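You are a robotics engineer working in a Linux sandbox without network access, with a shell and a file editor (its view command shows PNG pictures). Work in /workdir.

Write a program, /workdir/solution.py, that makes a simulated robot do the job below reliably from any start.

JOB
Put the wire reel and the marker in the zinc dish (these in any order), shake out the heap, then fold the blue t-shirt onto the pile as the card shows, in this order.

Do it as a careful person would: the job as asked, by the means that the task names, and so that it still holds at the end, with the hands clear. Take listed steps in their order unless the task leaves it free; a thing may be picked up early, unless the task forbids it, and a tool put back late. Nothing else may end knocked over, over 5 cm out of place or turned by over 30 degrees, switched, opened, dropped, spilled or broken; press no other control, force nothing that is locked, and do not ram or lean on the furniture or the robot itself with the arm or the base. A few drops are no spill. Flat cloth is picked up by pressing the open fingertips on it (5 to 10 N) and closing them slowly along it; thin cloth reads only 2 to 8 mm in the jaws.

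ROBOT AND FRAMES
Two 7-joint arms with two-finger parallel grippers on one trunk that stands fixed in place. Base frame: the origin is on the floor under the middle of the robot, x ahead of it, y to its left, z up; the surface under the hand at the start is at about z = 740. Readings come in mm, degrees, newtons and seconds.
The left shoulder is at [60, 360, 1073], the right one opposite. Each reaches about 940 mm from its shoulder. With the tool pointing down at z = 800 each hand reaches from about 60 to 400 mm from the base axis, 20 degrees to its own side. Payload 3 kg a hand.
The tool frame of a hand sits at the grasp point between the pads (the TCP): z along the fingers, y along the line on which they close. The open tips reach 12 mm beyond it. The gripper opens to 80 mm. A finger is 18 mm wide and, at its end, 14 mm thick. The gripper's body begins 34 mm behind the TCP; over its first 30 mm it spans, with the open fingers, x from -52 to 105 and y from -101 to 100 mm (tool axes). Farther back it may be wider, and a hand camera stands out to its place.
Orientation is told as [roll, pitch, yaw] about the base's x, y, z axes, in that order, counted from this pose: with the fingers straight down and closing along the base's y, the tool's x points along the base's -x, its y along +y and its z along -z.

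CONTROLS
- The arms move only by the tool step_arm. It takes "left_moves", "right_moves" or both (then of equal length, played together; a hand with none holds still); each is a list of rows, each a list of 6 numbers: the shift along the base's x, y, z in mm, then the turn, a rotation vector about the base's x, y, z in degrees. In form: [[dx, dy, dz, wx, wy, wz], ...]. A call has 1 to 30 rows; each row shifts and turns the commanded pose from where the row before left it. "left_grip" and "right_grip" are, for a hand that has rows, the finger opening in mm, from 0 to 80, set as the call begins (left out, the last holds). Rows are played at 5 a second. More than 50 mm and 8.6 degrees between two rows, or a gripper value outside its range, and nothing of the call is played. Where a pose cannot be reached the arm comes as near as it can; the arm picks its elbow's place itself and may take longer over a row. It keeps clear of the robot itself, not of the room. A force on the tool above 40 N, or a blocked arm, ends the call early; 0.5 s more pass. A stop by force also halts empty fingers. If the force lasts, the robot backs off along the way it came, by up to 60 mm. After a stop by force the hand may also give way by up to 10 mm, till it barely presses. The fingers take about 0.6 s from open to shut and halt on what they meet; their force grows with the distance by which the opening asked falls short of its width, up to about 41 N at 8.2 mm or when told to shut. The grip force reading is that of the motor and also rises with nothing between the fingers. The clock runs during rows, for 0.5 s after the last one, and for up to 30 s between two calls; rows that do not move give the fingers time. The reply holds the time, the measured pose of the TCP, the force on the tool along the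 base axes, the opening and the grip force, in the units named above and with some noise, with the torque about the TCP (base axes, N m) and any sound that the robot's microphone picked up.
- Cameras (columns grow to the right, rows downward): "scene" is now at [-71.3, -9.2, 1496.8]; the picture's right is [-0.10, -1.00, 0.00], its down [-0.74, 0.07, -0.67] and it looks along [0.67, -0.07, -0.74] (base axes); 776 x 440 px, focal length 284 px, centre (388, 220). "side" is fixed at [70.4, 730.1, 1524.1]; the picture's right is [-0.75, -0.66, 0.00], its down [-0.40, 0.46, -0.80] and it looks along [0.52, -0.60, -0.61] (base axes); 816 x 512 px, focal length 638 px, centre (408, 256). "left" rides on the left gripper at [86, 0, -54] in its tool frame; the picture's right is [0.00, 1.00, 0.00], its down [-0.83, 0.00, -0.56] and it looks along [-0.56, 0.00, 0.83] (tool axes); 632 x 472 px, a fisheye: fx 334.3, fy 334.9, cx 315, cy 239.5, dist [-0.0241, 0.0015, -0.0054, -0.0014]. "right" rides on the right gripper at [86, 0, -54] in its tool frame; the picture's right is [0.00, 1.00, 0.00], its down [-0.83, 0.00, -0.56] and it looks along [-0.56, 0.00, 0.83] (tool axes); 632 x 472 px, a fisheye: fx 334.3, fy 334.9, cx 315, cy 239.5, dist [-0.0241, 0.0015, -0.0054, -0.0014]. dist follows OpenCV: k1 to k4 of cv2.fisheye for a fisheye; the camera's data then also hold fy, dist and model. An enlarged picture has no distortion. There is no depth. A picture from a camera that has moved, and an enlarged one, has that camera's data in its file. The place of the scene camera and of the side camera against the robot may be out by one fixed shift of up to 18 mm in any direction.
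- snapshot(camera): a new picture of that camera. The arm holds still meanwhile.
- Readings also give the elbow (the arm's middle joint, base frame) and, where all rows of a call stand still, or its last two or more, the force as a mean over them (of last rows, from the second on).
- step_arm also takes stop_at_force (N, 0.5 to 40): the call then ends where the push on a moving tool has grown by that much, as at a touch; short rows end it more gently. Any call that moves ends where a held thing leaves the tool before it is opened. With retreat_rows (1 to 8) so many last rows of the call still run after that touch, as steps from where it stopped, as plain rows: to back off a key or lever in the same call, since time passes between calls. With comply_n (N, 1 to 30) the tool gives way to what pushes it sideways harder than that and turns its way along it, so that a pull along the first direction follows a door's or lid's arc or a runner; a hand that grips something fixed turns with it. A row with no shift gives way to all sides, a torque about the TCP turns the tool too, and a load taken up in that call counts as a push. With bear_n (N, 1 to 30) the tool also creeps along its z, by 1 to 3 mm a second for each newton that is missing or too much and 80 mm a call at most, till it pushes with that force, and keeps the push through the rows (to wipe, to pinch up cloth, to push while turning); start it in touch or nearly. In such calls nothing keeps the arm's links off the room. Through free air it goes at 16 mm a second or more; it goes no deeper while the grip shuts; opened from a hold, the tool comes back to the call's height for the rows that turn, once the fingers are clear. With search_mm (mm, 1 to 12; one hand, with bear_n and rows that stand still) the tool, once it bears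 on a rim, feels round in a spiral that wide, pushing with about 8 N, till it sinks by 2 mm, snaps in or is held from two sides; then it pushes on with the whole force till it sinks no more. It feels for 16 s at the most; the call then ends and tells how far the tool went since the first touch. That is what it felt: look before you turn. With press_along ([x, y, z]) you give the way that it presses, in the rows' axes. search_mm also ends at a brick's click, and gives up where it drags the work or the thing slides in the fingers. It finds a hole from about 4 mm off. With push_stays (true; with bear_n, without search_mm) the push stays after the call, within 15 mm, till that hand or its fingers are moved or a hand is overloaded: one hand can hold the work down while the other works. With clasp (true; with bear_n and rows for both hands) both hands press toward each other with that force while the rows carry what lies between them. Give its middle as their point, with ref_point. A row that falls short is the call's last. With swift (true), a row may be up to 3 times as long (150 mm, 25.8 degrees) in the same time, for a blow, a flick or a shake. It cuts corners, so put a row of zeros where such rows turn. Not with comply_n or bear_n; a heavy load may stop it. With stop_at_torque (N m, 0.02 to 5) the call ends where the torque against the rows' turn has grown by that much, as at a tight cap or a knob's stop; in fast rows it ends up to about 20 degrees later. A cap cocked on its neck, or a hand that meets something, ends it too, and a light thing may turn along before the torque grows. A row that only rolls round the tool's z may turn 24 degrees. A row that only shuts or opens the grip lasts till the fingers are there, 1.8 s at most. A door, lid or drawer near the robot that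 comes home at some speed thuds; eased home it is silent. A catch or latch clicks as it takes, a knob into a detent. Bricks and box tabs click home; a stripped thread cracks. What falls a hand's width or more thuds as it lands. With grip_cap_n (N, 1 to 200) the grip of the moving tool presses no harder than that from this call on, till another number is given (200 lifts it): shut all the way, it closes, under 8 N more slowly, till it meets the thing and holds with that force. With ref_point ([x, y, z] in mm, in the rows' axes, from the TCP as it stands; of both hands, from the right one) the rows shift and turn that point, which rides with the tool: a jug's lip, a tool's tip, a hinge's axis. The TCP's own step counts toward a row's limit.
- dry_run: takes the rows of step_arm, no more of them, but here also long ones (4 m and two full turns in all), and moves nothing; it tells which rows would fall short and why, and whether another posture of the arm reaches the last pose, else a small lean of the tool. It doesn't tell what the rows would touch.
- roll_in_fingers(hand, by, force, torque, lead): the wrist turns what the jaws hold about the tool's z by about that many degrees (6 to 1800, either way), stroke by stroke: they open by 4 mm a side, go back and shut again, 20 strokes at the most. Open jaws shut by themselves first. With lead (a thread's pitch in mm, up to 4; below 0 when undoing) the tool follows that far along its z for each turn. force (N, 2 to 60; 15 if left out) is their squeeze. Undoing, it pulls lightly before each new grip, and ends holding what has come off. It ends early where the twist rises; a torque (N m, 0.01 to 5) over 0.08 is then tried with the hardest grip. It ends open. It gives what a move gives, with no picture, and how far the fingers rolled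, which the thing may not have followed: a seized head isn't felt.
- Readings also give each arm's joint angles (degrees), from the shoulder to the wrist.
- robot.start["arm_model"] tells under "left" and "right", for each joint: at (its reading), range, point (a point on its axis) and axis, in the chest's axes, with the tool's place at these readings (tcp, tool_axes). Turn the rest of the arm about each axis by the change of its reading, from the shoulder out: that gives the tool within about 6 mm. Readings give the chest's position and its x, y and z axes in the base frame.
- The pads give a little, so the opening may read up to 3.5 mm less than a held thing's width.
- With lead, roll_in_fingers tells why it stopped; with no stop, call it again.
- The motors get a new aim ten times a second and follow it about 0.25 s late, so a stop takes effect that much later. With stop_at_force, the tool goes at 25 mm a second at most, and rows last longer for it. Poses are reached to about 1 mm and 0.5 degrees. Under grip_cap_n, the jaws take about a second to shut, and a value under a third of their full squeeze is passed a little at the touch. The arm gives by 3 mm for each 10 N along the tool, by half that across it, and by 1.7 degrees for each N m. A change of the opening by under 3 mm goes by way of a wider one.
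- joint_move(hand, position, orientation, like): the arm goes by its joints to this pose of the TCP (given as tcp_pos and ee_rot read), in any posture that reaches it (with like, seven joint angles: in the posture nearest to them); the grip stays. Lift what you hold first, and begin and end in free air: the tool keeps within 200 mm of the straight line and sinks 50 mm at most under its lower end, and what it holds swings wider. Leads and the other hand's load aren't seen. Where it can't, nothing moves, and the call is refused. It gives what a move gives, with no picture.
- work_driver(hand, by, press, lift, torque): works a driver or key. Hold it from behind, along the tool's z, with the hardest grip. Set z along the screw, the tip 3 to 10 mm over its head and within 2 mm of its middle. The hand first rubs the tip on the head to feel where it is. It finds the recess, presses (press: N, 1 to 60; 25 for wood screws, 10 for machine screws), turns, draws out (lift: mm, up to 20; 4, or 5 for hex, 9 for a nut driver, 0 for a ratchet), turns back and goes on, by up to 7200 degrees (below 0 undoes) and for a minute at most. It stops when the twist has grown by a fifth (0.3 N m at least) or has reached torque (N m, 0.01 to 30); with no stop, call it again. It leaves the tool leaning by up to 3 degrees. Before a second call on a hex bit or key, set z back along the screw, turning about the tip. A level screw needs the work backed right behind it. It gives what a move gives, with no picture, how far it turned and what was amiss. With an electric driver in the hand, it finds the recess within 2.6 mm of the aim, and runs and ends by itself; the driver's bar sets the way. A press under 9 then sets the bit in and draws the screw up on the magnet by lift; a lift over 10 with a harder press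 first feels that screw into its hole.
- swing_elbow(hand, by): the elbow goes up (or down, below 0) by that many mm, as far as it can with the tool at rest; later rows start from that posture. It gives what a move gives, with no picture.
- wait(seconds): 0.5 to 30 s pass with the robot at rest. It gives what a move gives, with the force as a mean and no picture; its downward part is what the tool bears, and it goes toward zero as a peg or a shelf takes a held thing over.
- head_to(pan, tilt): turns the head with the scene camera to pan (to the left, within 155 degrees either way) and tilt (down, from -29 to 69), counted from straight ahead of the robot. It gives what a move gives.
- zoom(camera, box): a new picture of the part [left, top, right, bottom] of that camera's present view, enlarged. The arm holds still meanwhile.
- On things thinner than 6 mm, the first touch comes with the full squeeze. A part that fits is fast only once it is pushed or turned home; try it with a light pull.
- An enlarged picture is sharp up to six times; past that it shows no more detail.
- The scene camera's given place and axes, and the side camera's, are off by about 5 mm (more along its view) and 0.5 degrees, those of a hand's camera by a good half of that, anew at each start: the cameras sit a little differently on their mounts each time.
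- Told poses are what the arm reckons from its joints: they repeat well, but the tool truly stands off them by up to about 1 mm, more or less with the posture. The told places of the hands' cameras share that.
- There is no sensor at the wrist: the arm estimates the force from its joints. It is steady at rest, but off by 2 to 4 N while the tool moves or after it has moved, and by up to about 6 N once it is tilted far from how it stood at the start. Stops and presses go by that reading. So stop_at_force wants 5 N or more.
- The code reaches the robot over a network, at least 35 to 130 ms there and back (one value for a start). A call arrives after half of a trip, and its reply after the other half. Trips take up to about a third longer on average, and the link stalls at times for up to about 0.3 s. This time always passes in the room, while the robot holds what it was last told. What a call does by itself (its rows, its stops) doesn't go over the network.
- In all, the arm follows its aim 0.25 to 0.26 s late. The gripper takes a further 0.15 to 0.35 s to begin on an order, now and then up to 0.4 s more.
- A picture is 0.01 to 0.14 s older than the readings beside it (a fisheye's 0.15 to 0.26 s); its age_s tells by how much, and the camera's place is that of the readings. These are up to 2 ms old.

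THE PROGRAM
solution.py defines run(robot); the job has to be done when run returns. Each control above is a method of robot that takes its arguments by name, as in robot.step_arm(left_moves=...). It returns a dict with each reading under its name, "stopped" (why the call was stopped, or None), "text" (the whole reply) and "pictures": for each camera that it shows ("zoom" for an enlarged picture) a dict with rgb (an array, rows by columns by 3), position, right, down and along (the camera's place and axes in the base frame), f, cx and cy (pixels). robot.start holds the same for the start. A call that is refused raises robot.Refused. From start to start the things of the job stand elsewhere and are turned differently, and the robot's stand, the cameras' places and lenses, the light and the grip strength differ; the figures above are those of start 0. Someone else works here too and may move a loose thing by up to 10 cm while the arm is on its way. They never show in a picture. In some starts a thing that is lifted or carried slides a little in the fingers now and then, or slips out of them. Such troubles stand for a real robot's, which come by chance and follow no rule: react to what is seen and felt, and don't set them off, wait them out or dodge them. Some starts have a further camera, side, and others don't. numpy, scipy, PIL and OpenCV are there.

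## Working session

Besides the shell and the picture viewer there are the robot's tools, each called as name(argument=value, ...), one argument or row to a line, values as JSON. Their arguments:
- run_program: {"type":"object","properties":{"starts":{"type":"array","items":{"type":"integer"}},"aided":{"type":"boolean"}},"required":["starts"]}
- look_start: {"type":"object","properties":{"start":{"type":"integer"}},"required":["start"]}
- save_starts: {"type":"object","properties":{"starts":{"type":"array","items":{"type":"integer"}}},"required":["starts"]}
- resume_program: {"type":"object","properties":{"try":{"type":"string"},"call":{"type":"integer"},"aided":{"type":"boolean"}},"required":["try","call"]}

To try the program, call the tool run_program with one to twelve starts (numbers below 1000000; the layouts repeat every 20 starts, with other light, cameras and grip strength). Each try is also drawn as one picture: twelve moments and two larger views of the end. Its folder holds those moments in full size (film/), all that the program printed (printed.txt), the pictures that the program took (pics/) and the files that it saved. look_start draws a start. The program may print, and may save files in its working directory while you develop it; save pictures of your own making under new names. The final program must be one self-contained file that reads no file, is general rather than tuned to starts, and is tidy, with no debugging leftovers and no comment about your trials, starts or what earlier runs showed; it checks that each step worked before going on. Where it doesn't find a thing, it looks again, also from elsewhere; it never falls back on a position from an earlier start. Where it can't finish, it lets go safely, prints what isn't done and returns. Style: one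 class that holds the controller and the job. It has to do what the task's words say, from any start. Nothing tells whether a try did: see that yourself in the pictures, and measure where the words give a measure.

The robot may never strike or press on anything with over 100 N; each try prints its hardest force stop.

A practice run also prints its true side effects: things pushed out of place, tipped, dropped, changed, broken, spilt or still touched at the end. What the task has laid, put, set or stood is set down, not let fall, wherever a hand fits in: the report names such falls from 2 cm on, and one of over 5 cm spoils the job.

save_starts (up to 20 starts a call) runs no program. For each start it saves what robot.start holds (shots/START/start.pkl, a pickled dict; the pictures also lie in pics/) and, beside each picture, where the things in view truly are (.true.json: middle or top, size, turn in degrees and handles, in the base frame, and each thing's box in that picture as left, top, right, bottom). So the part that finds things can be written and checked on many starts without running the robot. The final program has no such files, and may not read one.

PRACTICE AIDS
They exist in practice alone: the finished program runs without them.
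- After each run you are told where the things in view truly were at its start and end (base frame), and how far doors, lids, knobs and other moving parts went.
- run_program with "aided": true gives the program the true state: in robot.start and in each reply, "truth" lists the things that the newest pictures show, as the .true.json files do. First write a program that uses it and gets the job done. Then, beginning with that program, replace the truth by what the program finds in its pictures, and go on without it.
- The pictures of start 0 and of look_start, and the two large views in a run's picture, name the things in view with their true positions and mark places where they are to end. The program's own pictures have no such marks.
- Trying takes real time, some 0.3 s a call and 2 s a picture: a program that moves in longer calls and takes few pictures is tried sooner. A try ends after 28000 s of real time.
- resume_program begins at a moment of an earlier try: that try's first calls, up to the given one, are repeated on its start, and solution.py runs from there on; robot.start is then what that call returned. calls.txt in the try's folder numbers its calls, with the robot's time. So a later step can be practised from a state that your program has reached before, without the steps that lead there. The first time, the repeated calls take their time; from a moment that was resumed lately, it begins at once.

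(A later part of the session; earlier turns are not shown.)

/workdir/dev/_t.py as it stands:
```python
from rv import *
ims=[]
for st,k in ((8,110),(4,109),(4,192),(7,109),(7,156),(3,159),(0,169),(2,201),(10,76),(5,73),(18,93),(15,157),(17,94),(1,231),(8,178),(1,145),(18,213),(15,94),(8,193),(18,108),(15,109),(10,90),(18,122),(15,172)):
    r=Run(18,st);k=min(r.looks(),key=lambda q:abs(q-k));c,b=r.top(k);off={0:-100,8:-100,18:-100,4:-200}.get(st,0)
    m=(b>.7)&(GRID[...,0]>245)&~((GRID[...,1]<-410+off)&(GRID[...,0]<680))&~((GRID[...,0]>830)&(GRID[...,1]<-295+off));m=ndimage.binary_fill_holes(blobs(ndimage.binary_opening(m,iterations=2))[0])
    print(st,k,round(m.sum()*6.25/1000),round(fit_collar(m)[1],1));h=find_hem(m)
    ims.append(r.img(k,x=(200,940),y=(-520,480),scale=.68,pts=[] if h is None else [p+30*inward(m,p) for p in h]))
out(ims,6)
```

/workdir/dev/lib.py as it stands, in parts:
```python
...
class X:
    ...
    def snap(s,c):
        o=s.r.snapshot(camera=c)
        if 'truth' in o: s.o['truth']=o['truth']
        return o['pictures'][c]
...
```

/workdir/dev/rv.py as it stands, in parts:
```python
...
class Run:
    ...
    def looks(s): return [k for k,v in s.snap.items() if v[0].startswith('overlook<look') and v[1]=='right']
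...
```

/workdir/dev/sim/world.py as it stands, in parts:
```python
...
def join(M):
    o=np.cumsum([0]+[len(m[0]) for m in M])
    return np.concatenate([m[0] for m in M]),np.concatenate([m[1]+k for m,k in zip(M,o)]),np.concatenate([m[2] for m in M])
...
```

```bash
cd /workdir/dev; cat p/e_fold.py; cat expG.py; cat var.py; cat mk.sh; cat p/z_debug.py; cat dig.py; cat t.sh
```

```text
    # ---- folding ----

    @staticmethod
    def outermost(mask, frame, hand, slant, first, last):
        """The place (u, v) between two v where the outline reaches farthest out on a hand's side, counting v in by slant."""
        spots = unplace(frame, outline(mask))
        return spots[np.argmax(spots @ [SIDE[hand], slant] - 1e3 * ((spots[:, 1] < first) | (spots[:, 1] > last)))]

    def pull_sleeve(self, frame, hand, mask):
        """Draws a sleeve that lies bunched out flat, while the other hand holds the shirt down."""
        tip, other = self.outermost(mask, frame, hand, -0.2, 90, 330), OTHER[hand]
        P('   sleeve', hand, tip)
        if abs(tip[0]) > 335:
            return
        point, middle = place(frame, tip), place(frame, (-25 * SIDE[hand], 200))
        way = inward(mask, point)
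        if self.pinch({hand: (point + 14 * way, self.yaw_for(hand, point, frame[2] + self.sleeve_closing), way)}, 36, 1.2, TABLE + 4):
            self.press({other: (middle, self.yaw_for(other, middle, 90))}, 70, bear_n=15, push_stays=True)
            self.move({hand: [self.raised(hand, 10), self.aim(hand, place(frame, (362 * SIDE[hand], 190)), TABLE + 26)]}, 20, stop_at_force=5)
            P('   pulled', unplace(frame, self.pose(hand)[:2]), self.now[hand + '_wrist_force'], self.opening(hand))
            self.slip_off([hand], heading(frame[2] + 90 * SIDE[hand]))
            self.move({other: [self.raised(other, 90)]})

    def turn_over(self, moves, closing, opening, surface=TABLE, roll=0):
        """Pinches the shirt for each hand (point, way into the cloth, goal), carries it over in an arc and sets it down."""
        if not self.pinch({hand: (point, self.yaw_for(hand, point, closing), way) for hand, (point, way, _) in moves.items()}, opening, 1.5, surface):
            raise Failed('the shirt could not be pinched up for a fold')
        arcs = {}
        for hand, (point, _, goal) in moves.items():
            start, onward = self.pose(hand)[:2], unit(goal - point)
            goal = goal - (start - point) @ onward * onward
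            height = 0.36 * np.linalg.norm(goal - start)
            arcs[hand] = [self.aim(hand, start + (goal - start) * (1 - np.cos(t)) / 2, TABLE + 26 + self.drop + height * np.sin(t) ** 0.8,
                                   lean=-roll * t / 3.14 * onward if roll else None) for t in np.linspace(0, 3.1415, 9)[1:]]
        self.carry(arcs, 70)
        self.slip_off(moves, onward)

    def fold_sides(self, frame):
        """Folds in the sleeves and then the corners of the hem."""
        mask = self.look()
        for hand in HANDS:
            self.pull_sleeve(frame, hand, mask)
        mask = self.look()
        for hand in HANDS:
            point = place(frame, self.outermost(mask, frame, hand, -0.1, 90, 330))
            way = inward(mask, point)
            u, v = unplace(frame, point + self.inset * way)
            goal = place(frame, (SIDE[hand] * (FOLDED_WIDTH - self.slack) - u, v))
            P('   fold', hand, u, v)
            self.turn_over({hand: (point + self.inset * way, way, goal)}, frame[2] + self.sleeve_closing, self.fold_opening, roll=self.roll)
        mask = self.look()
        for hand in HANDS:
            corner = self.outermost(mask, frame, hand, 0.5, 450, 720)
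            point = place(frame, corner)
            way = inward(mask, point)
            u, v = HALF_WIDTH - 4 - 0.7 * self.inset, SHIRT_LENGTH - 4 - 0.7 * self.inset
            goal = place(frame, (SIDE[hand] * (FOLDED_WIDTH - self.slack - u), v + 6))
            P('   corner', hand, corner)
            self.turn_over({hand: (point + self.inset * way, way, goal)}, bearing(way) if self.corner_closing else 90, self.fold_opening)

    @staticmethod
    def extent(mask, frame, first, last):
        """How far the cloth reaches to the right and to the left (u), for each 10 mm between two v."""
        spots = np.stack(np.meshgrid(np.arange(-300, 301, 2.), np.arange(first, last, 10.)), -1)
        covered = np.where(lookup(mask.astype(float), place(frame, spots)) > 0.5, spots[..., 0], 0)
        return covered.min(1), covered.max(1)

    def far_edge(self, mask, frame, inset):
        """For each hand, the place (u, v) on the far edge of the folded shirt that is inset from the corner on its side."""
        spots = unplace(frame, GRID[mask])
        end = np.percentile(spots[:, 1], 99)
        sides = np.median(self.extent(mask, frame, end - 90, end - 30), axis=1)
        across = sides.mean() + max(113, np.ptp(sides) / 2 - inset) * np.array([1, -1])
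        return {hand: np.array([u, np.percentile(spots[np.abs(spots[:, 0] - u) < 22, 1], 99)]) for hand, u in zip(HANDS, across)}

    def fold_hem(self, frame):
        """Folds the hem up to the shoulders."""
        mask, back = self.look(TABLE + 6), -heading(frame[2])
        P('   strip', *[side[::4] for side in self.extent(mask, frame, 80, 680)])
        ends = self.far_edge(mask, frame, 24)
        P('   hem', *ends.values())
        self.turn_over({hand: (place(frame, (u, v - 14)), back, place(frame, (u, 2 * FOLDED_LENGTH + 45 - (v - 14))))
                        for hand, (u, v) in ends.items()}, frame[2] + 90, 36, TABLE + 3)

    # ---- the pile ----

    def measure_pile(self, z=PILE_TOP - 3):
        """Notes where the pile is, as seen from straight above it."""
        for height in (1200, 1260):
            blueness = self.top_view([self.peek('right', self.pile[0], height)], z)[1]
            found = find_pile(blueness * (GRID[..., 1] < self.lane - FOLDED_WIDTH / 2 - 20))
            if found:
                P('   pile', *found)
                self.pile = found
                return found[0]
        raise Failed('the pile is not in sight')

    def shove(self, y, **options):
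        """Moves the right hand across to y against the pile, going on where the pile's rocking stops it."""
        for _ in range(8):
            if self.move({'right': [self.pose('right') + [0, y - self.pose('right')[1], 0, 0, 0, 0]]}, 10, **options):
                return
            if options:
                self.stand(['right'], 4, **options)

    def pull_pile(self, y):
        """Slides the pile toward the middle of the table under the fingertips, till both hands reach it."""
        for _ in range(6):
            middle = self.measure_pile()
            if middle[1] > y - 25:
                return
            pose = self.aim('right', middle + [10, 0], PILE_TOP + 24, 0, (-20, 0))
            self.move({'right': [pose + [0, 0, 120, 0, 0, 0], pose]}, 100, 70)
            self.stand(['right'], 8, bear_n=18, press_along=[0, 0, -1])
            self.shove(y + 8, bear_n=18, press_along=[0, 0, -1])
            self.pile = (self.pose('right')[:2] + middle) / 2, *self.pile[1:]
            self.move({'right': [self.raised('right', 120)]})
        raise Failed('the pile could not be pulled into reach')

    def push_pile(self, y, z):
        """Pushes the pile back to its place by its side."""
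        for _ in range(6):
            middle = self.measure_pile(z)
            if middle[1] < y + 15:
                return
            pose = self.aim('right', middle + [10, PILE_SIZE[1] / 2 + 38], TABLE + 16, 90, (0, -30))
            self.move({'right': [pose + [0, 0, 190, 0, 0, 0], pose + [0, 0, 30, 0, 0, 0]]}, 100, 78)
            self.move({'right': [pose]}, 15)
            self.shove(pose[1] + y - middle[1] - 17)
            self.pile = middle + [0, min(0, self.pose('right')[1] - pose[1] + 20)], *self.pile[1:]
            self.move({'right': [self.pose('right') + [0, 30, up, 0, 0, 0] for up in (0, 150)]})
        raise Failed('the pile is not back in its place')

    def onto_pile(self, frame, mask):
        """Takes the packet by its fold and lays it over on the pile, collar first."""
        ends, back = self.far_edge(mask, frame, 26), -heading(frame[2])
        P('   packet', *ends.values(), *[side[::4] for side in self.extent(mask, frame, 80, 360)])
        inset, opening = self.packet_pinch
        spots = {hand: (place(frame, end) + inset * back, frame[2] - 90 * SIDE[hand], back) for hand, end in ends.items()}
        if not self.pinch(spots, opening, 3., TABLE + 10):
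            raise Failed('the folded shirt could not be picked up')
        (x, y), span = (self.pose('left') + self.pose('right'))[:2] / 2, self.span()
        length = np.mean([v for _, v in ends.values()])
        self.sweep(span, [(x - 10, y, 850, frame[2]), (x - 70, y, 1020, 0), (x - 100, y, PILE_TOP + length + 35, 0)], 70)
        self.snapshot('scene')
        near = self.pile[0][0] + 12 - length / 2
        P('   near', near, length)
        self.lay(near + length + 15, near + 28, self.pile[0][1], PILE_TOP + length - 20, PILE_TOP + 32, 1.2)
def setup(j,k):
    j.above=(28,20)[k%2]
    j.holding=[(200,25,0),(215,25,10),(200,25,20)][k%3]
    j.relay=k%4==3
    # sleeve closing, inset, opening, roll, drop
    j.sleeve_closing,j.inset,j.fold_opening,j.roll,j.drop=[(90,10,32,0,0),(0,16,36,40,0),(90,24,32,0,0),(0,16,36,0,18)][(k+k//4)%4]
    j.corner_closing=k%2
    j.slack=-27-j.drop*.6
    j.packet_pinch=[(10,50),(28,40)][k//2%2]
    P('VAR',j.above,j.holding,j.relay,j.sleeve_closing,j.inset,j.fold_opening,j.roll,j.drop,j.corner_closing,j.packet_pinch)
def run(robot):
    r=Spy(robot);j=Job(r);st=KEY[tuple(robot.start['left_tcp_pos'])];r.cap=4200
    setup(j,ORDER.index(st) if st in ORDER else st)
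    try:
        j.survey(j.clear_table())
        while 1:
            r.cap=4200;F=j.shake_out();P('FLAT',F);r.cap=5800
            try: j.fold_sides(F);j.fold_hem(F);break
            except Failed as e: P('FAILED',e);j.put_down()
        m=j.look(TABLE+10)
        y=j.measure_pile()[1];j.pull_pile(min(j.lane-320,-350))
        j.onto_pile(F,m);j.overlook();j.peek('right',j.pile[0],1200);j.push_pile(y,795);j.rest()
    except Failed as e: P('FAILED',e)
    except TimeoutError: P('TIMEOUT')
ORDER=[1,7,15,17,0,8,2,3,5,10,18,4]
KEY= {(499.0, 249.5, 1030.7): 0, (448.8, 271.8, 1087.0): 1, (506.9, 331.6, 1101.9): 2, (578.4, 385.8, 1023.1): 3, (621.3, 205.2, 1084.7): 4, (569.3, 308.7, 1121.0): 5, (551.1, 327.9, 1031.9): 6, (590.7, 363.0, 1112.5): 7, (521.2, 212.9, 1087.5): 8, (564.7, 184.4, 1059.9): 9, (568.5, 273.9, 1030.2): 10, (495.1, 258.2, 1093.9): 11, (565.1, 378.1, 1040.4): 12, (547.4, 276.5, 1068.7): 13, (500.9, 292.4, 1021.1): 14, (509.6, 236.5, 1030.5): 15, (647.3, 192.9, 1052.0): 16, (559.5, 334.2, 1101.4): 17, (486.9, 206.3, 1089.3): 18, (493.7, 294.0, 1099.3): 19}
#!/bin/bash
# job + logging + what comes on stdin
cat /workdir/dev/p/[a-y]_*.py /workdir/dev/p/z_debug.py - > /workdir/solution.py


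import time
LOG=open('log.txt','w',buffering=1)
def P(*a): print(*[np.round(x).astype(int).tolist() if isinstance(x,np.ndarray) else round(x,2) if isinstance(x,float) else x for x in a],file=LOG)
class Spy:
    def __init__(s,robot): s.r=robot;s.start=robot.start;s.Refused=robot.Refused;s.t0=time.time();s.n=0;s.truth=robot.start.get('truth');s.last=None;s.cap=4200
    def __getattr__(s,name):
        def f(**k):
            import sys
            fr=sys._getframe(1);st=[]
            while fr and len(st)<3:
                if fr.f_code.co_name not in('call','move','stand','snapshot','<listcomp>','<dictcomp>','run','<module>','_run_code','_run_module_as_main'): st.append(fr.f_code.co_name)
                fr=fr.f_back
            if time.time()-s.t0>s.cap: raise TimeoutError
            o=getattr(s.r,name)(**k);s.n+=1
            hs=[h for h in HANDS if h+'_moves' in k or k.get('hand')==h];I=lambda v:','.join('%d'%round(x) for x in v)
            P(f"#{s.n} t{o.get('time_s',0):.1f}|{time.time()-s.t0:.0f} {'<'.join(st[:2])} {name if name!='step_arm' else len(k[hs[0]+'_moves'])} {k.get('camera','')}",*[f"{h[0]}:{I(o[h+'_tcp_pos'])} F{I(o[h+'_wrist_force'])} w{o[h+'_gripper_width']} r[{I(o[h+'_ee_rot'])}] q[{I(o[h+'_joint angles'])}]" for h in hs])
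            ex=[l for l in o['text'].split('\n') if l and not l.startswith(('time_s','left_','right_','chest','head','left joints','right joints','stops so far'))]
            if ex and name not in('snapshot','zoom'): P('     !',' / '.join(ex)[:330])
            if 'truth' in o:
                s.truth=o['truth'];t=s.thing('blue t-shirt')
                if t and name in('snapshot','zoom'):
                    line='     shirt %s top %d open %.2f'%(' '.join(I(c) for c in t['own_corners']+[t['neck']]),t['top_z'],t['lies_open'])
                    if line!=s.last: P(line)
                    s.last=line
            return o
        return f
    def thing(s,n):
        T=[t for t in s.truth or [] if t['name']==n]
        return max(T,key=lambda t:t.get('centre',[0,0,0])[2]) if T else None
import re,sys
for s in sys.argv[2:]:
    L=open(f'/workdir/runs/{sys.argv[1]}_start{s}/log.txt').read().split('\n');print('==',s,L[0][4:40]);t='';o=''
    for l in L[1:]:
        m=re.match(r'#(\d+) t([\d.]+)\|(\d+) (\S+) (\S+)',l)
        if m:
            t=f'#{m[1]}|{m[3]}';w=re.findall(r' w([\d.]+)',l)
            if m[4].startswith(('take_lowest','grab_heap','pinch')) and m[5]=='1' and float(w[0])<30 : o+=' w'+'/'.join(w)
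            continue
        if l.startswith('   lowest'): x=re.findall(r'-?[\d.]+',l);o+=f' low{x[3]}({float(x[4]):.0f})'
        elif l.startswith('   diagonal'): x=l.split();o+=f' D{float(x[1]):.0f}/{int(x[2])//1000}'
        elif l.startswith('   fits'): x=re.sub(r', ',',',l).split();o+=f'\n {t} A{int(x[1])//1000} p{x[2]} c{x[4]}{x[5]} h{x[8]} b{x[10]}{x[11]}'
        elif l.startswith('     !'): o+=' !'+re.sub(r'the readings.*|; the comm.*|stopped in row|the ','',l[7:])[:40]
        elif not l.startswith(('     shirt','   thing','   sag')): o+=' '+l.strip().replace(', ',',')[:110]
    print(o[1:])
#!/bin/bash
cd /workdir/dev; (echo "from rv import *"; cat) > /workdir/dev/_t.py; OMP_NUM_THREADS=1 python3 _t.py
```

```bash
cd /workdir/dev; cat > dig.py <<'E'
import re,sys
for s in sys.argv[2:]:
    L=open(f'/workdir/runs/{sys.argv[1]}_start{s}/log.txt').read().split('\n');print('==',s,L[0][4:80]);t='';o=''
    for l in L[1:]:
        m=re.match(r'#(\d+) t([\d.]+)\|(\d+) (\S+) (\S+)',l)
        if m:
            t=f'#{m[1]}|{m[3]}';w=re.findall(r' w([\d.]+)',l)
            if m[4].startswith(('take_lowest','grab<','pinch<')) and m[5]=='1' and float(w[0])<30 : o+=' w'+'/'.join(w)
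            continue
        if l.startswith('   lowest'): x=re.findall(r'-?[\d.]+',l);o+=f' low{x[3]}({float(x[4]):.0f})'
        elif l.startswith('   diagonal'): x=l.split();o+=f' D{float(x[1]):.0f}/{int(x[2])//1000}'
        elif l.startswith('   fits'): x=l.split();o+=f'\n {t} A{int(x[1])//1000} p{x[2]}'
        elif l.startswith('     !'): o+=' !'+re.sub(r'the readings.*|; the comm.*|stopped in row|the ','',l[7:])[:40]
        elif not l.startswith(('     shirt','   thing','   sag')): o+=' '+re.sub(r'(\d)\.\d\d\b',r'\1',l.strip().replace(', ',','))[:130]
    print(o[1:],t)
E
python3 dig.py 022 1 7 15 17 0 8 2 3 5 10 18 4; cat rv.py
```

```text
== 1 28 (200, 25, 0) False 90 10 32 0 0 0 (10, 50)
! 8 (right hand): force on tool changed b ! 8 (right hand): force on tool changed b
 #39|119 A34 p0 collar [538,-152,99] 14.196697 w5.1 low1223(1) w3.8 low957(1) w4.8 D659/120
 #77|2511 A132 p52 collar [460,-233,130] 8.408321 by hem [557,-98] [281,-353] w3.5/3.5 hangs 369.6 255915 602 swap 369.6 40.0 [342,4] [697,6] w2.2/2.6 hangs 351.9 269226 82 swap 351.9 40.0 [348,14] [674,11] w4.5/3.5 TIMEOUT  #117|4223
== 7 20 (215, 25, 10) False 0 16 36 40 0 1 (10, 50)
! 8 (right hand): force on tool changed b ! 8 (right hand): force on tool changed b
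 #39|128 A32 p0 collar [539,-153,95] 14.210889 w8.0 low1222(0) w3.2 low934(3) w3.6 D694/129
 #77|2060 A140 p0 collar [573,106,209] 6.4570146 by hem [591,-82] [295,-356] w4.0/3.2 hangs 395.9 263988 733 swap 395.9 40.0 [350,2] [716,6] w3.6/4.2 hangs 360.9 266310 1171 swap 360.9 40.0 [349,11] [690,9] w4.8/3.6
 #120|4001 A259 p638 collar [895,17,187] 9.156157 w4.6 TIMEOUT  #126|4272
== 15 28 (200, 25, 20) False 90 24 32 0 0 0 (28, 40)
! 7 (right hand): force on tool changed b ! 8 (right hand): force on tool changed b
 #39|127 A33 p0 collar [531,-153,95] 14.202145 w6.4 low1225(0) w3.9 low971(0) w3.4 D647/123
 #76|2268 A131 p0 collar [510,-203,140] 7.264022 by hem [565,-102] [291,-345] w3.7/2.5 hangs 358.7 243531 577 swap 358.7 40.0 [356,14] [695,5] w3.0/3.0 hangs 342.6 242757 209 swap 342.6 40.0 [357,9] [680,5] w4.1/3.0 TIMEOUT  #118|4204
== 17 20 (200, 25, 0) True 0 16 36 0 18 1 (28, 40)
! 8 (right hand): force on tool changed b ! 8 (right hand): force on tool changed b
 #39|120 A31 p0 collar [538,-143,97] 13.986366 w5.3 low1230(2) w3.4 low959(0) w3.9 D665/132
 #77|2446 A137 p0 collar [271,236,13] 9.175385 by hem [583,-86] [276,-339] w3.6/2.0 w2.2 hangs 383.7 272601 499 swap 383.7 40.0 [351,9] [702,17] w4.5/3.6 hangs 344.8 276615 534 swap 344.8 40.0 [352,27] [685,26] w3.9/3.1 TIMEOUT  #115|4232
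== 0 28 (215, 25, 10) False 0 16 36 40 0 0 (10, 50)
! 8 (right hand): force on tool changed b ! 8 (right hand): force on tool changed b
 #39|125 A33 p0 collar [542,-248,97] 14.080794 w7.0 low1233(2) w7.3 low1001(3) w3.1 D612/109
 #76|2601 A136 p0 collar [513,-232,132] 8.674781 by hem [606,-109] [290,-328] w3.1/2.1 hangs 375.7 267408 548 swap 375.7 33 [350,15] [703,14] w3.4/4.4 hangs 348.5 266697 36
 #108|3831 A253 p0 flat [191,-29,1] [408,415,425] 1.0 4 collar [727,-247,96] 9.533773 by hem [816,172] [852,-187] w3.6/4.2 hangs 354.0 263862 0 TIMEOUT  #119|4297
== 8 20 (200, 25, 20) False 90 24 32 0 0 1 (10, 50)
! 8 (right hand): force on tool changed b ! 8 (right hand): force on tool changed b
 #40|127 A35 p0 collar [543,-251,98] 13.899267 w6.6 low1227(0) w4.1 low955(2) w3.4 D670/134
 #78|2476 A143 p0 collar [569,115,206] 7.9524174 by hem [372,338] [585,21] w6.2/3.4 hangs 432.5 238707 193 swap 432.5 30.0 [309,4] [748,3] w4.6/6.9 hangs 434.3 235989 193 swap 434.3 30.0 [306,22] [732,21] w4.5/4.8 TIMEOUT  #118|4238
== 2 28 (200, 25, 0) False 0 16 36 0 18 0 (28, 40)
! 8 (right hand): force on tool changed b ! 8 (right hand): force on tool changed b
 #39|123 A38 p0 collar [501,57,-85] 12.086032 w5.2 low1280(1) w1.2 low1280(1) w2.4 low907(2) w4.0 D707/195
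 #86|2659 A207 p0 collar [642,204,216] 1.0176439 w3.2/4.0 hangs 390 275490 0 swap 390 40.0 [335,30] [704,37] w4.4/4.0 hangs 362.7 264852 557
 #116|3971 A276 p0 flat [160,23,4] [452,462,465] 1.0 -1 FLAT [160,23,4] sleeve left [253,191] w4.6 ! 7 (left hand): force on tool changed by pulled [332,190] [2.2,-1.4,-1.2] 4.4 sleeve right [-264,174] w3.2 ! 3 (left hand): force on tool passed its ! 7 (right hand): force on tool changed b pulled [-347,188] [0.4,2.5,-1.1] 3.2 fold left 300 166 w4.2 fold right -333.9 201 w5.0 !right hand out of reach, approached as f FAILED the shirt slipped out or the hand met something TIMEOUT  #159|4937
== 3 20 (215, 25, 10) True 90 10 32 0 0 1 (28, 40)
! 8 (right hand): force on tool changed b ! 8 (right hand): force on tool changed b
 #39|115 A37 p0 collar [500,54,275] 12.316129 w6.2 low1279(1) w2.0 low870(0) w2.5 D751/165
 #78|2359 A203 p0 collar [601,231,226] 1.5469953 w4.3/3.6 hangs 424.3 268623 0 swap 424.3 40.0 [319,29] [723,44] w3.6/3.9 hangs 398.5 251199 416
 #107|3880 A276 p0 flat [158,-3,3] [438,448,460] 1.0 -1.0 collar [853,93,190] 9.515654 by hem [795,241] [813,-177] w2.3/4.0 hangs 411.2 300051 0 TIMEOUT  #117|4231
== 5 28 (200, 25, 20) False 90 24 32 0 0 0 (10, 50)
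! 8 (right hand): force on tool changed b ! 7 (right hand): force on tool changed b
 #51|165 A38 p0 collar [500,52,-85] 12.181028 w4.8 low1261(0) w3.3 low922(2) w3.7 D696/201
 #90|2504 A215 p588 collar [629,207,222] 0.9907425 w3.0/4.1 hangs 393.9 278631 579
 #105|3301 A286 p0 collar [666,-278,91] 8.150673 w4.1 low945(1) w2.2 D665/217
 #130|4197 A198 p449 collar [612,162,223] 5.07396 TIMEOUT  #131|4201
== 10 20 (200, 25, 0) False 0 16 36 0 18 1 (10, 50)
! 7 (right hand): force on tool changed b ! 8 (right hand): force on tool changed b
 #39|122 A40 p0 collar [504,56,277] 12.069891 w5.2 low1260(0) w2.2 low840(1) w3.0 ! 7 (left hand): held thing left tool FAILED the shirt slipped out or the hand met something
 #69|1883 A84 p0 collar [581,-36,-82] 8.53718 w4.1 low1071(0) w4.4 low901(1) w2.6 D733/199
 #107|3402 A220 p578 collar [587,254,229] 1.4534566 w4.1/3.7 hangs 392.1 292149 436
 #122|4001 A289 p0 collar [879,-24,180] 9.303839 w3.7 TIMEOUT  #127|4217
== 18 28 (215, 25, 10) False 90 10 32 0 0 0 (28, 40)
! 8 (right hand): force on tool changed b ! 8 (right hand): force on tool changed b
 #39|123 A41 p0 collar [504,-45,275] 12.276927 w4.9 low1252(1) w0.0 low1261(0) w2.7 low930(1) w2.5 D691/183
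 #85|2494 A223 p685 collar [620,237,226] 1.0644832 w3.6/3.6 hangs 422.4 281259 504
 #100|3266 A298 p0 flat [180,-15,1] [462,465,470] 1.0 -0.0 FLAT [180,-15,1] sleeve left [290,148] w2.3 elbow right [7.2,-173.9,1336.2] ! 6 (left hand): force on tool changed by pulled [360,189] [1.9,-4.8,-1.4] 2.5 sleeve right [-293,142] w2.7 ! 1 (left hand): force on tool passed its pulled [-279,144] [0.3,0.6,-1.4] 2.6 fold left 362 215 w2.3 fold right -284.5 129 w3.0 !right hand out of reach, approached as f FAILED the shirt slipped out or the hand met something !right hand out of reach, approached as f !right hand out of reach, approached as f TIMEOUT  #141|4338
== 4 20 (200, 25, 20) True 0 16 36 40 0 1 (28, 40)
! 7 (right hand): force on tool changed b ! 8 (right hand): force on tool changed b
 #40|128 A34 p0 collar [533,-348,97] 13.817752 w6.3 low1244(3) w3.6 low918(0) w3.3 D707/143
 #78|2538 A141 p0 collar [542,139,222] 5.338487 by hem [563,-176] [280,-410] w4.0/2.0 w2.6 hangs 356.5 277191 628 swap 356.5 -30.0 [355,-37] [687,-47] elbow left [-1.1,159.8,1324.1] w4.3/3.6 hangs 328.2 232389 144 swap 328.2 -30.0 [362,-38] [674,-47] w4.0/3.3 TIMEOUT  #117|4243
"""pictures of a real run by call number"""
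import sys,re,glob;sys.path.insert(0,'/workdir/dev/sim');sys.path.insert(0,'/workdir/dev')
from ex import *
from cam import load as _load
def ld(p):
    c=_load(p)
    if 'dist' in c: c['dist']=np.array(c['dist'])
    return c
class Run:
    def __init__(s,n,st=None):
        s.d=f'/workdir/runs/{n:03d}_start{st}' if st is not None else '/workdir/runs/'+n;s.L=open(s.d+'/log.txt').read().split('\n');s.snap={};s.truth={};cnt={};t=None;s.st=st
        for i,l in enumerate(s.L):
            m=re.match(r'#(\d+) \S+ (\S*) snapshot (\w+)',l)
            if m:
                P=[p for p in sorted(glob.glob(f'{s.d}/pics/*_{m[3]}.png')) if '/000_' not in p];k=cnt.get(m[3],0);cnt[m[3]]=k+1
                if k<len(P): s.snap[int(m[1])]=(m[2],m[3],P[k])
                if s.L[i+1].startswith('     shirt'): t=np.array([x.split(',') for x in s.L[i+1].split()[1:6]],float)
                s.truth[int(m[1])]=t
    def looks(s): return [k for k,v in s.snap.items() if v[0].startswith('overlook<look') and v[1]=='right']
    def pics(s,k): return [ld(s.snap[j][2]) for j in ((k-1,k) if s.snap[k][0].startswith('overlook') else (k,))]
    def top(s,k,z=743): return Job.top_view(s.pics(k),z)
    def img(s,k,x=(200,960),y=(-450,450),scale=1,z=743,marks=True,pts=()):
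        c,b=s.top(k,z);c=c*(135/np.median(c[(abs(b)<.1)&(c[...,0]>5),0]));im=(255*np.clip(c[:,:,::-1]/200.,0,1)**.62).astype(np.uint8)
        a,b_=to_cells([x[0],y[0]]).astype(int),to_cells([x[1],y[1]]).astype(int);im=np.ascontiguousarray(im[a[0]:b_[0],a[1]:b_[1]][::-1,::-1]);im=cv2.resize(im,None,fx=scale,fy=scale,interpolation=cv2.INTER_CUBIC if scale>1 else cv2.INTER_AREA)
        f=lambda p:(int((y[1]-p[1])/CELL*scale),int((x[1]-p[0])/CELL*scale))
        if marks and s.truth[k] is not None:
            for p,col in zip(s.truth[k],[(0,255,0)]*2+[(0,255,255)]*2+[(0,0,255)]): cv2.circle(im,f(p),2,col,-1)
        for p in pts: cv2.drawMarker(im,f(p),(255,0,255),0,7,1)
        cv2.putText(im,f'{s.st}#{k}',(2,12),0,.45,(0,0,0),1);return im
def out(ims,cols,name='a'): cv2.imwrite(f'/workdir/dev/out/{name}.png',sheet(ims,cols))
```

```bash
cd /workdir/dev; ./t.sh <<'E'
ims=[]
for st in (2,18,3,5,10):
    r=Run(22,st)
    L=[k for k in r.looks() if k>60]
    print(st,L)
    ims+= [r.img(k,scale=1) for k in L[:4]]+[np.zeros((304,360,3),np.uint8)]*(4-len(L[:4]))
out(ims,4)
E
```

```text
2 [86, 101, 116, 143]
18 [85, 100, 126]
3 [78, 92, 107]
5 [90, 105, 130]
10 [69, 107, 122]
```

View /workdir/dev/out/a.png

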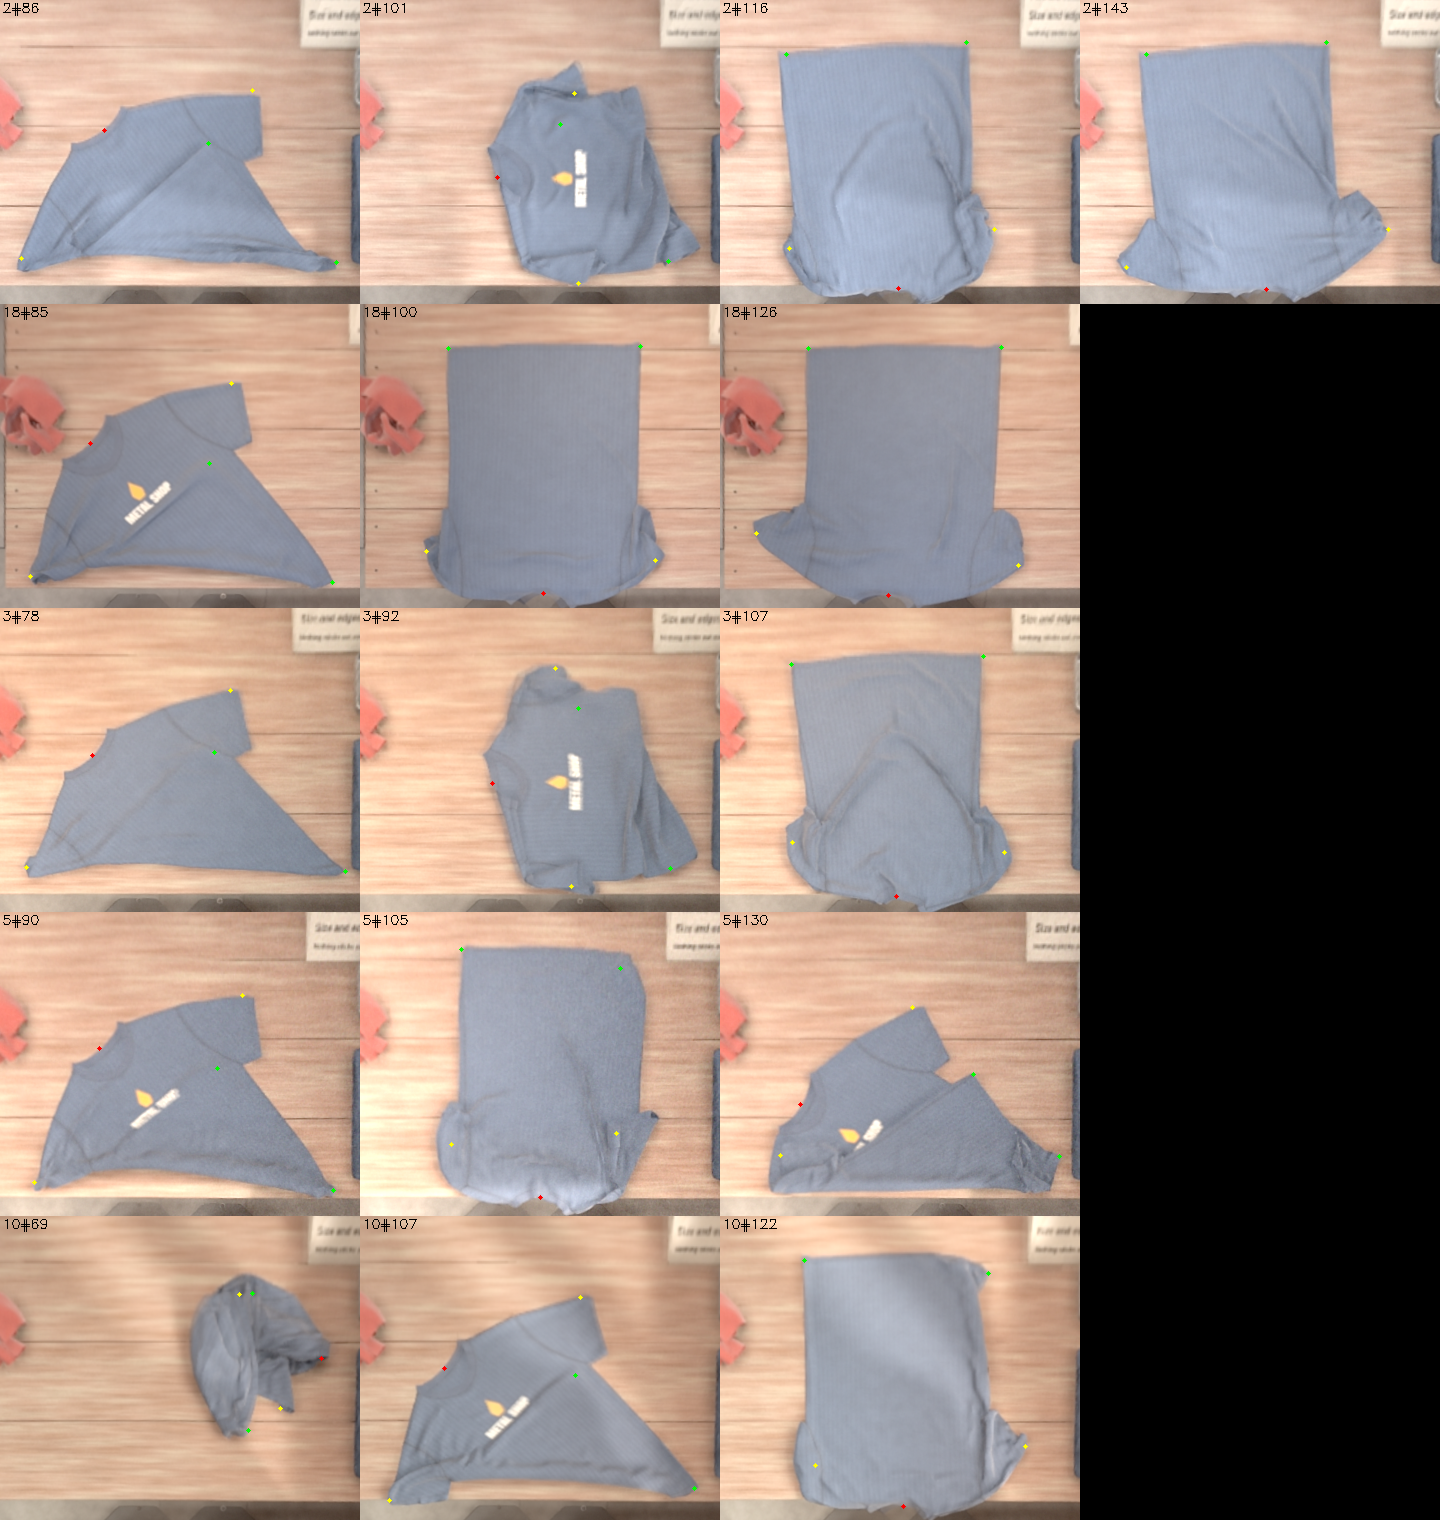

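```bash
cd /workdir/dev; ./t.sh <<'E'
ims=[]
for st in (1,7,15,0,8):
    r=Run(22,st)
    L=[k for k in r.looks() if k>60]
    print(st,L)
    ims+= [r.img(k,scale=1) for k in L[:4]]+[np.zeros((304,360,3),np.uint8)]*(4-len(L[:4]))
out(ims,4)
E
```

```text
1 [77, 92, 108]
7 [77, 92, 107, 120]
15 [76, 91, 109]
0 [76, 92, 108]
8 [78, 97, 113]
```

View /workdir/dev/out/a.png

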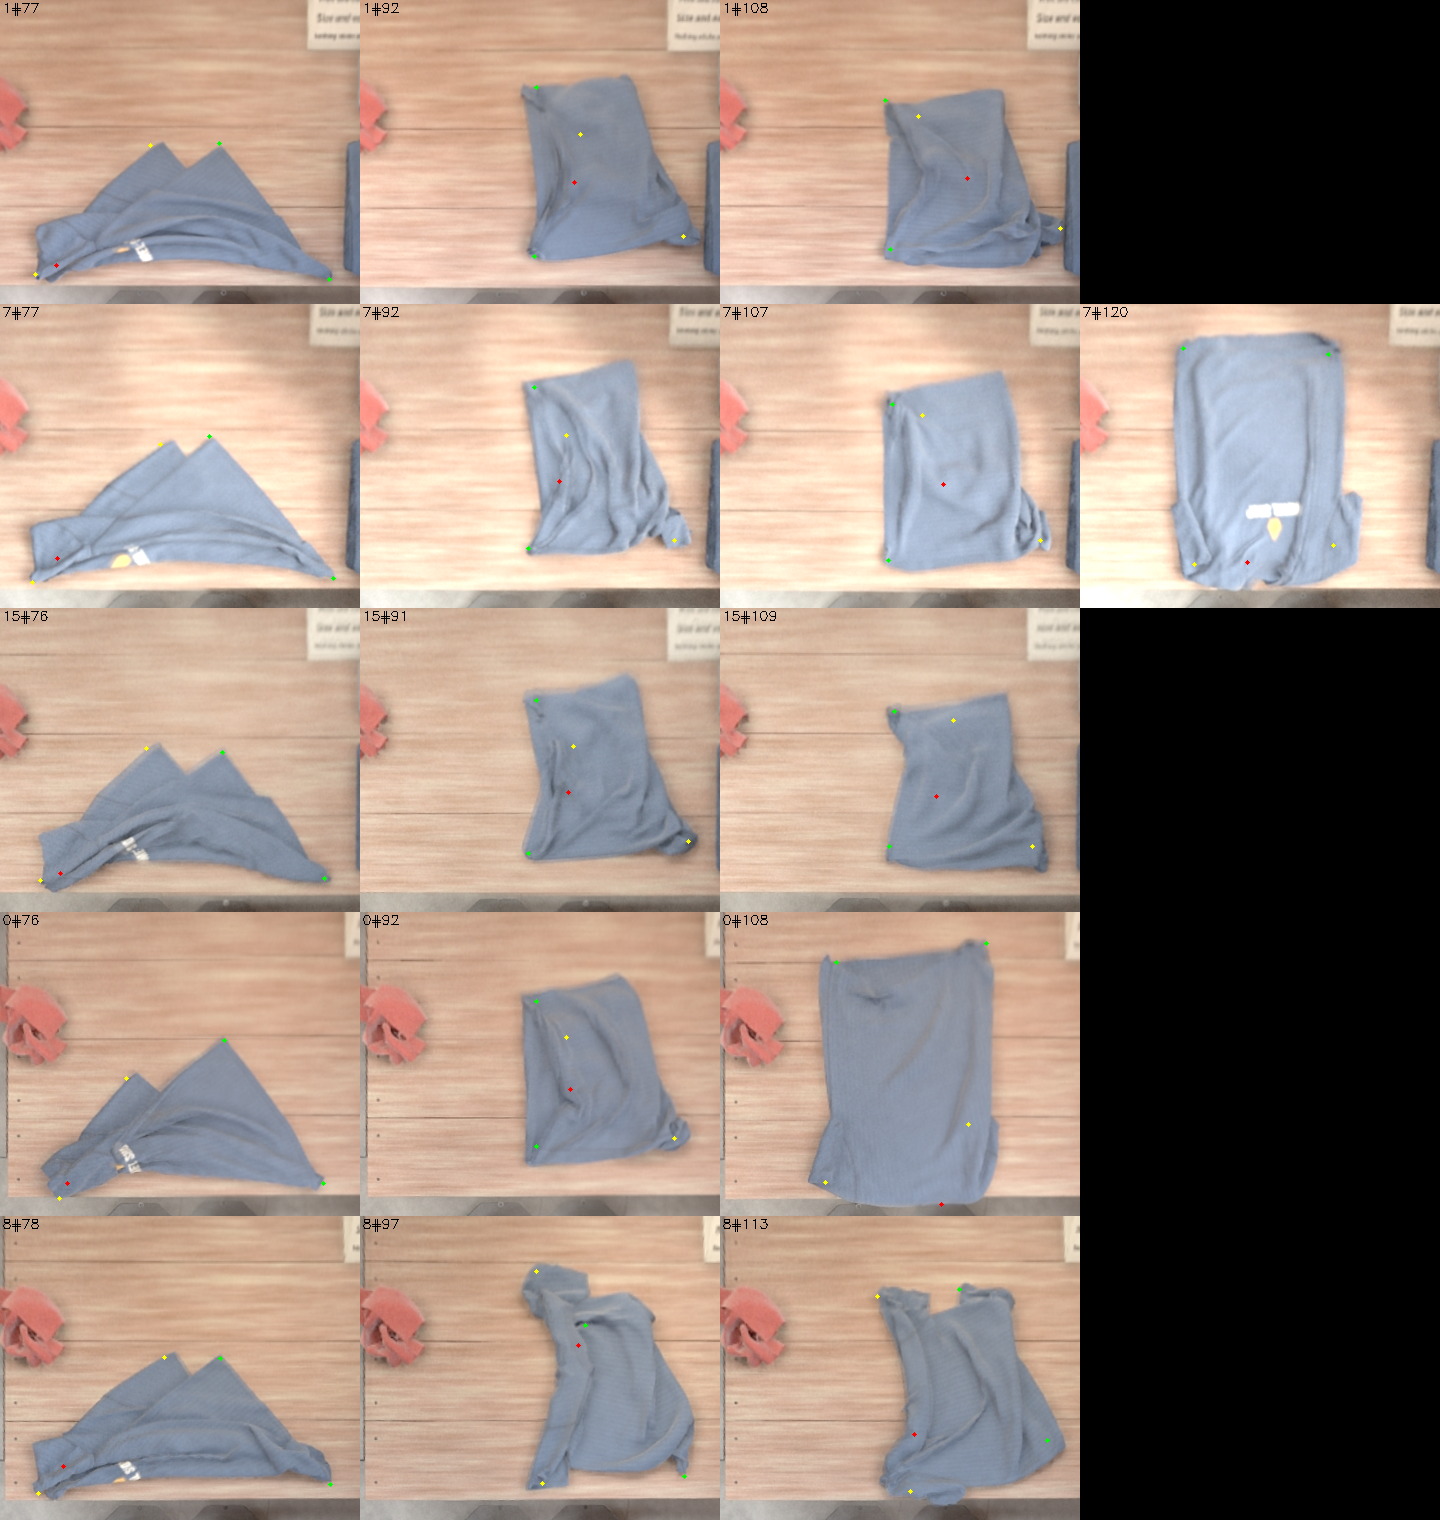

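```bash
cd /workdir/dev; ./t.sh <<'E'
ims=[]
for st in (1,7,15,17,0,4):
    r=Run(22,st)
    K=[k for k,v in r.snap.items() if v[1]=='scene' and k>60]
    print(st,[(k,r.snap[k][0]) for k in K])
    row=[]
    for k in K[:7]:
        im=cv2.imread(r.snap[k][2])[0:440,248:528].copy()
        cv2.putText(im,f'{st}#{k} '+r.snap[k][0].split('<')[-1],(2,12),0,.45,(0,0,255),1)
        row.append(cv2.resize(im,None,fx=.75,fy=.75,interpolation=cv2.INTER_AREA))
    ims+=row+[np.zeros_like(row[0])]*(7-len(row))
out(ims,7)
E
```

```text
1 [(64, 'front_view<tighten'), (66, 'front_view<tighten'), (69, 'front_view<open_in_air'), (84, 'front_view<tighten'), (86, 'front_view<turn_print'), (99, 'front_view<tighten'), (101, 'front_view<turn_print')]
7 [(64, 'front_view<tighten'), (66, 'front_view<tighten'), (69, 'front_view<open_in_air'), (84, 'front_view<tighten'), (86, 'front_view<turn_print'), (99, 'front_view<tighten'), (101, 'front_view<turn_print')]
15 [(64, 'front_view<tighten'), (66, 'front_view<tighten'), (68, 'front_view<open_in_air'), (83, 'front_view<tighten'), (85, 'front_view<turn_print'), (98, 'front_view<tighten'), (100, 'front_view<tighten'), (102, 'front_view<turn_print')]
17 [(64, 'front_view<tighten'), (66, 'front_view<tighten'), (69, 'front_view<open_in_air'), (87, 'front_view<tighten'), (89, 'front_view<turn_print'), (102, 'front_view<tighten'), (104, 'front_view<turn_print')]
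0 [(64, 'front_view<tighten'), (66, 'front_view<tighten'), (69, 'front_view<open_in_air'), (83, 'front_view<tighten'), (85, 'front_view<turn_print'), (99, 'front_view<tighten'), (101, 'front_view<turn_print'), (115, 'front_view<tighten'), (117, 'front_view<turn_print')]
4 [(65, 'front_view<tighten'), (67, 'front_view<tighten'), (70, 'front_view<open_in_air'), (88, 'front_view<tighten'), (90, 'front_view<turn_print'), (104, 'front_view<tighten'), (106, 'front_view<turn_print')]
```

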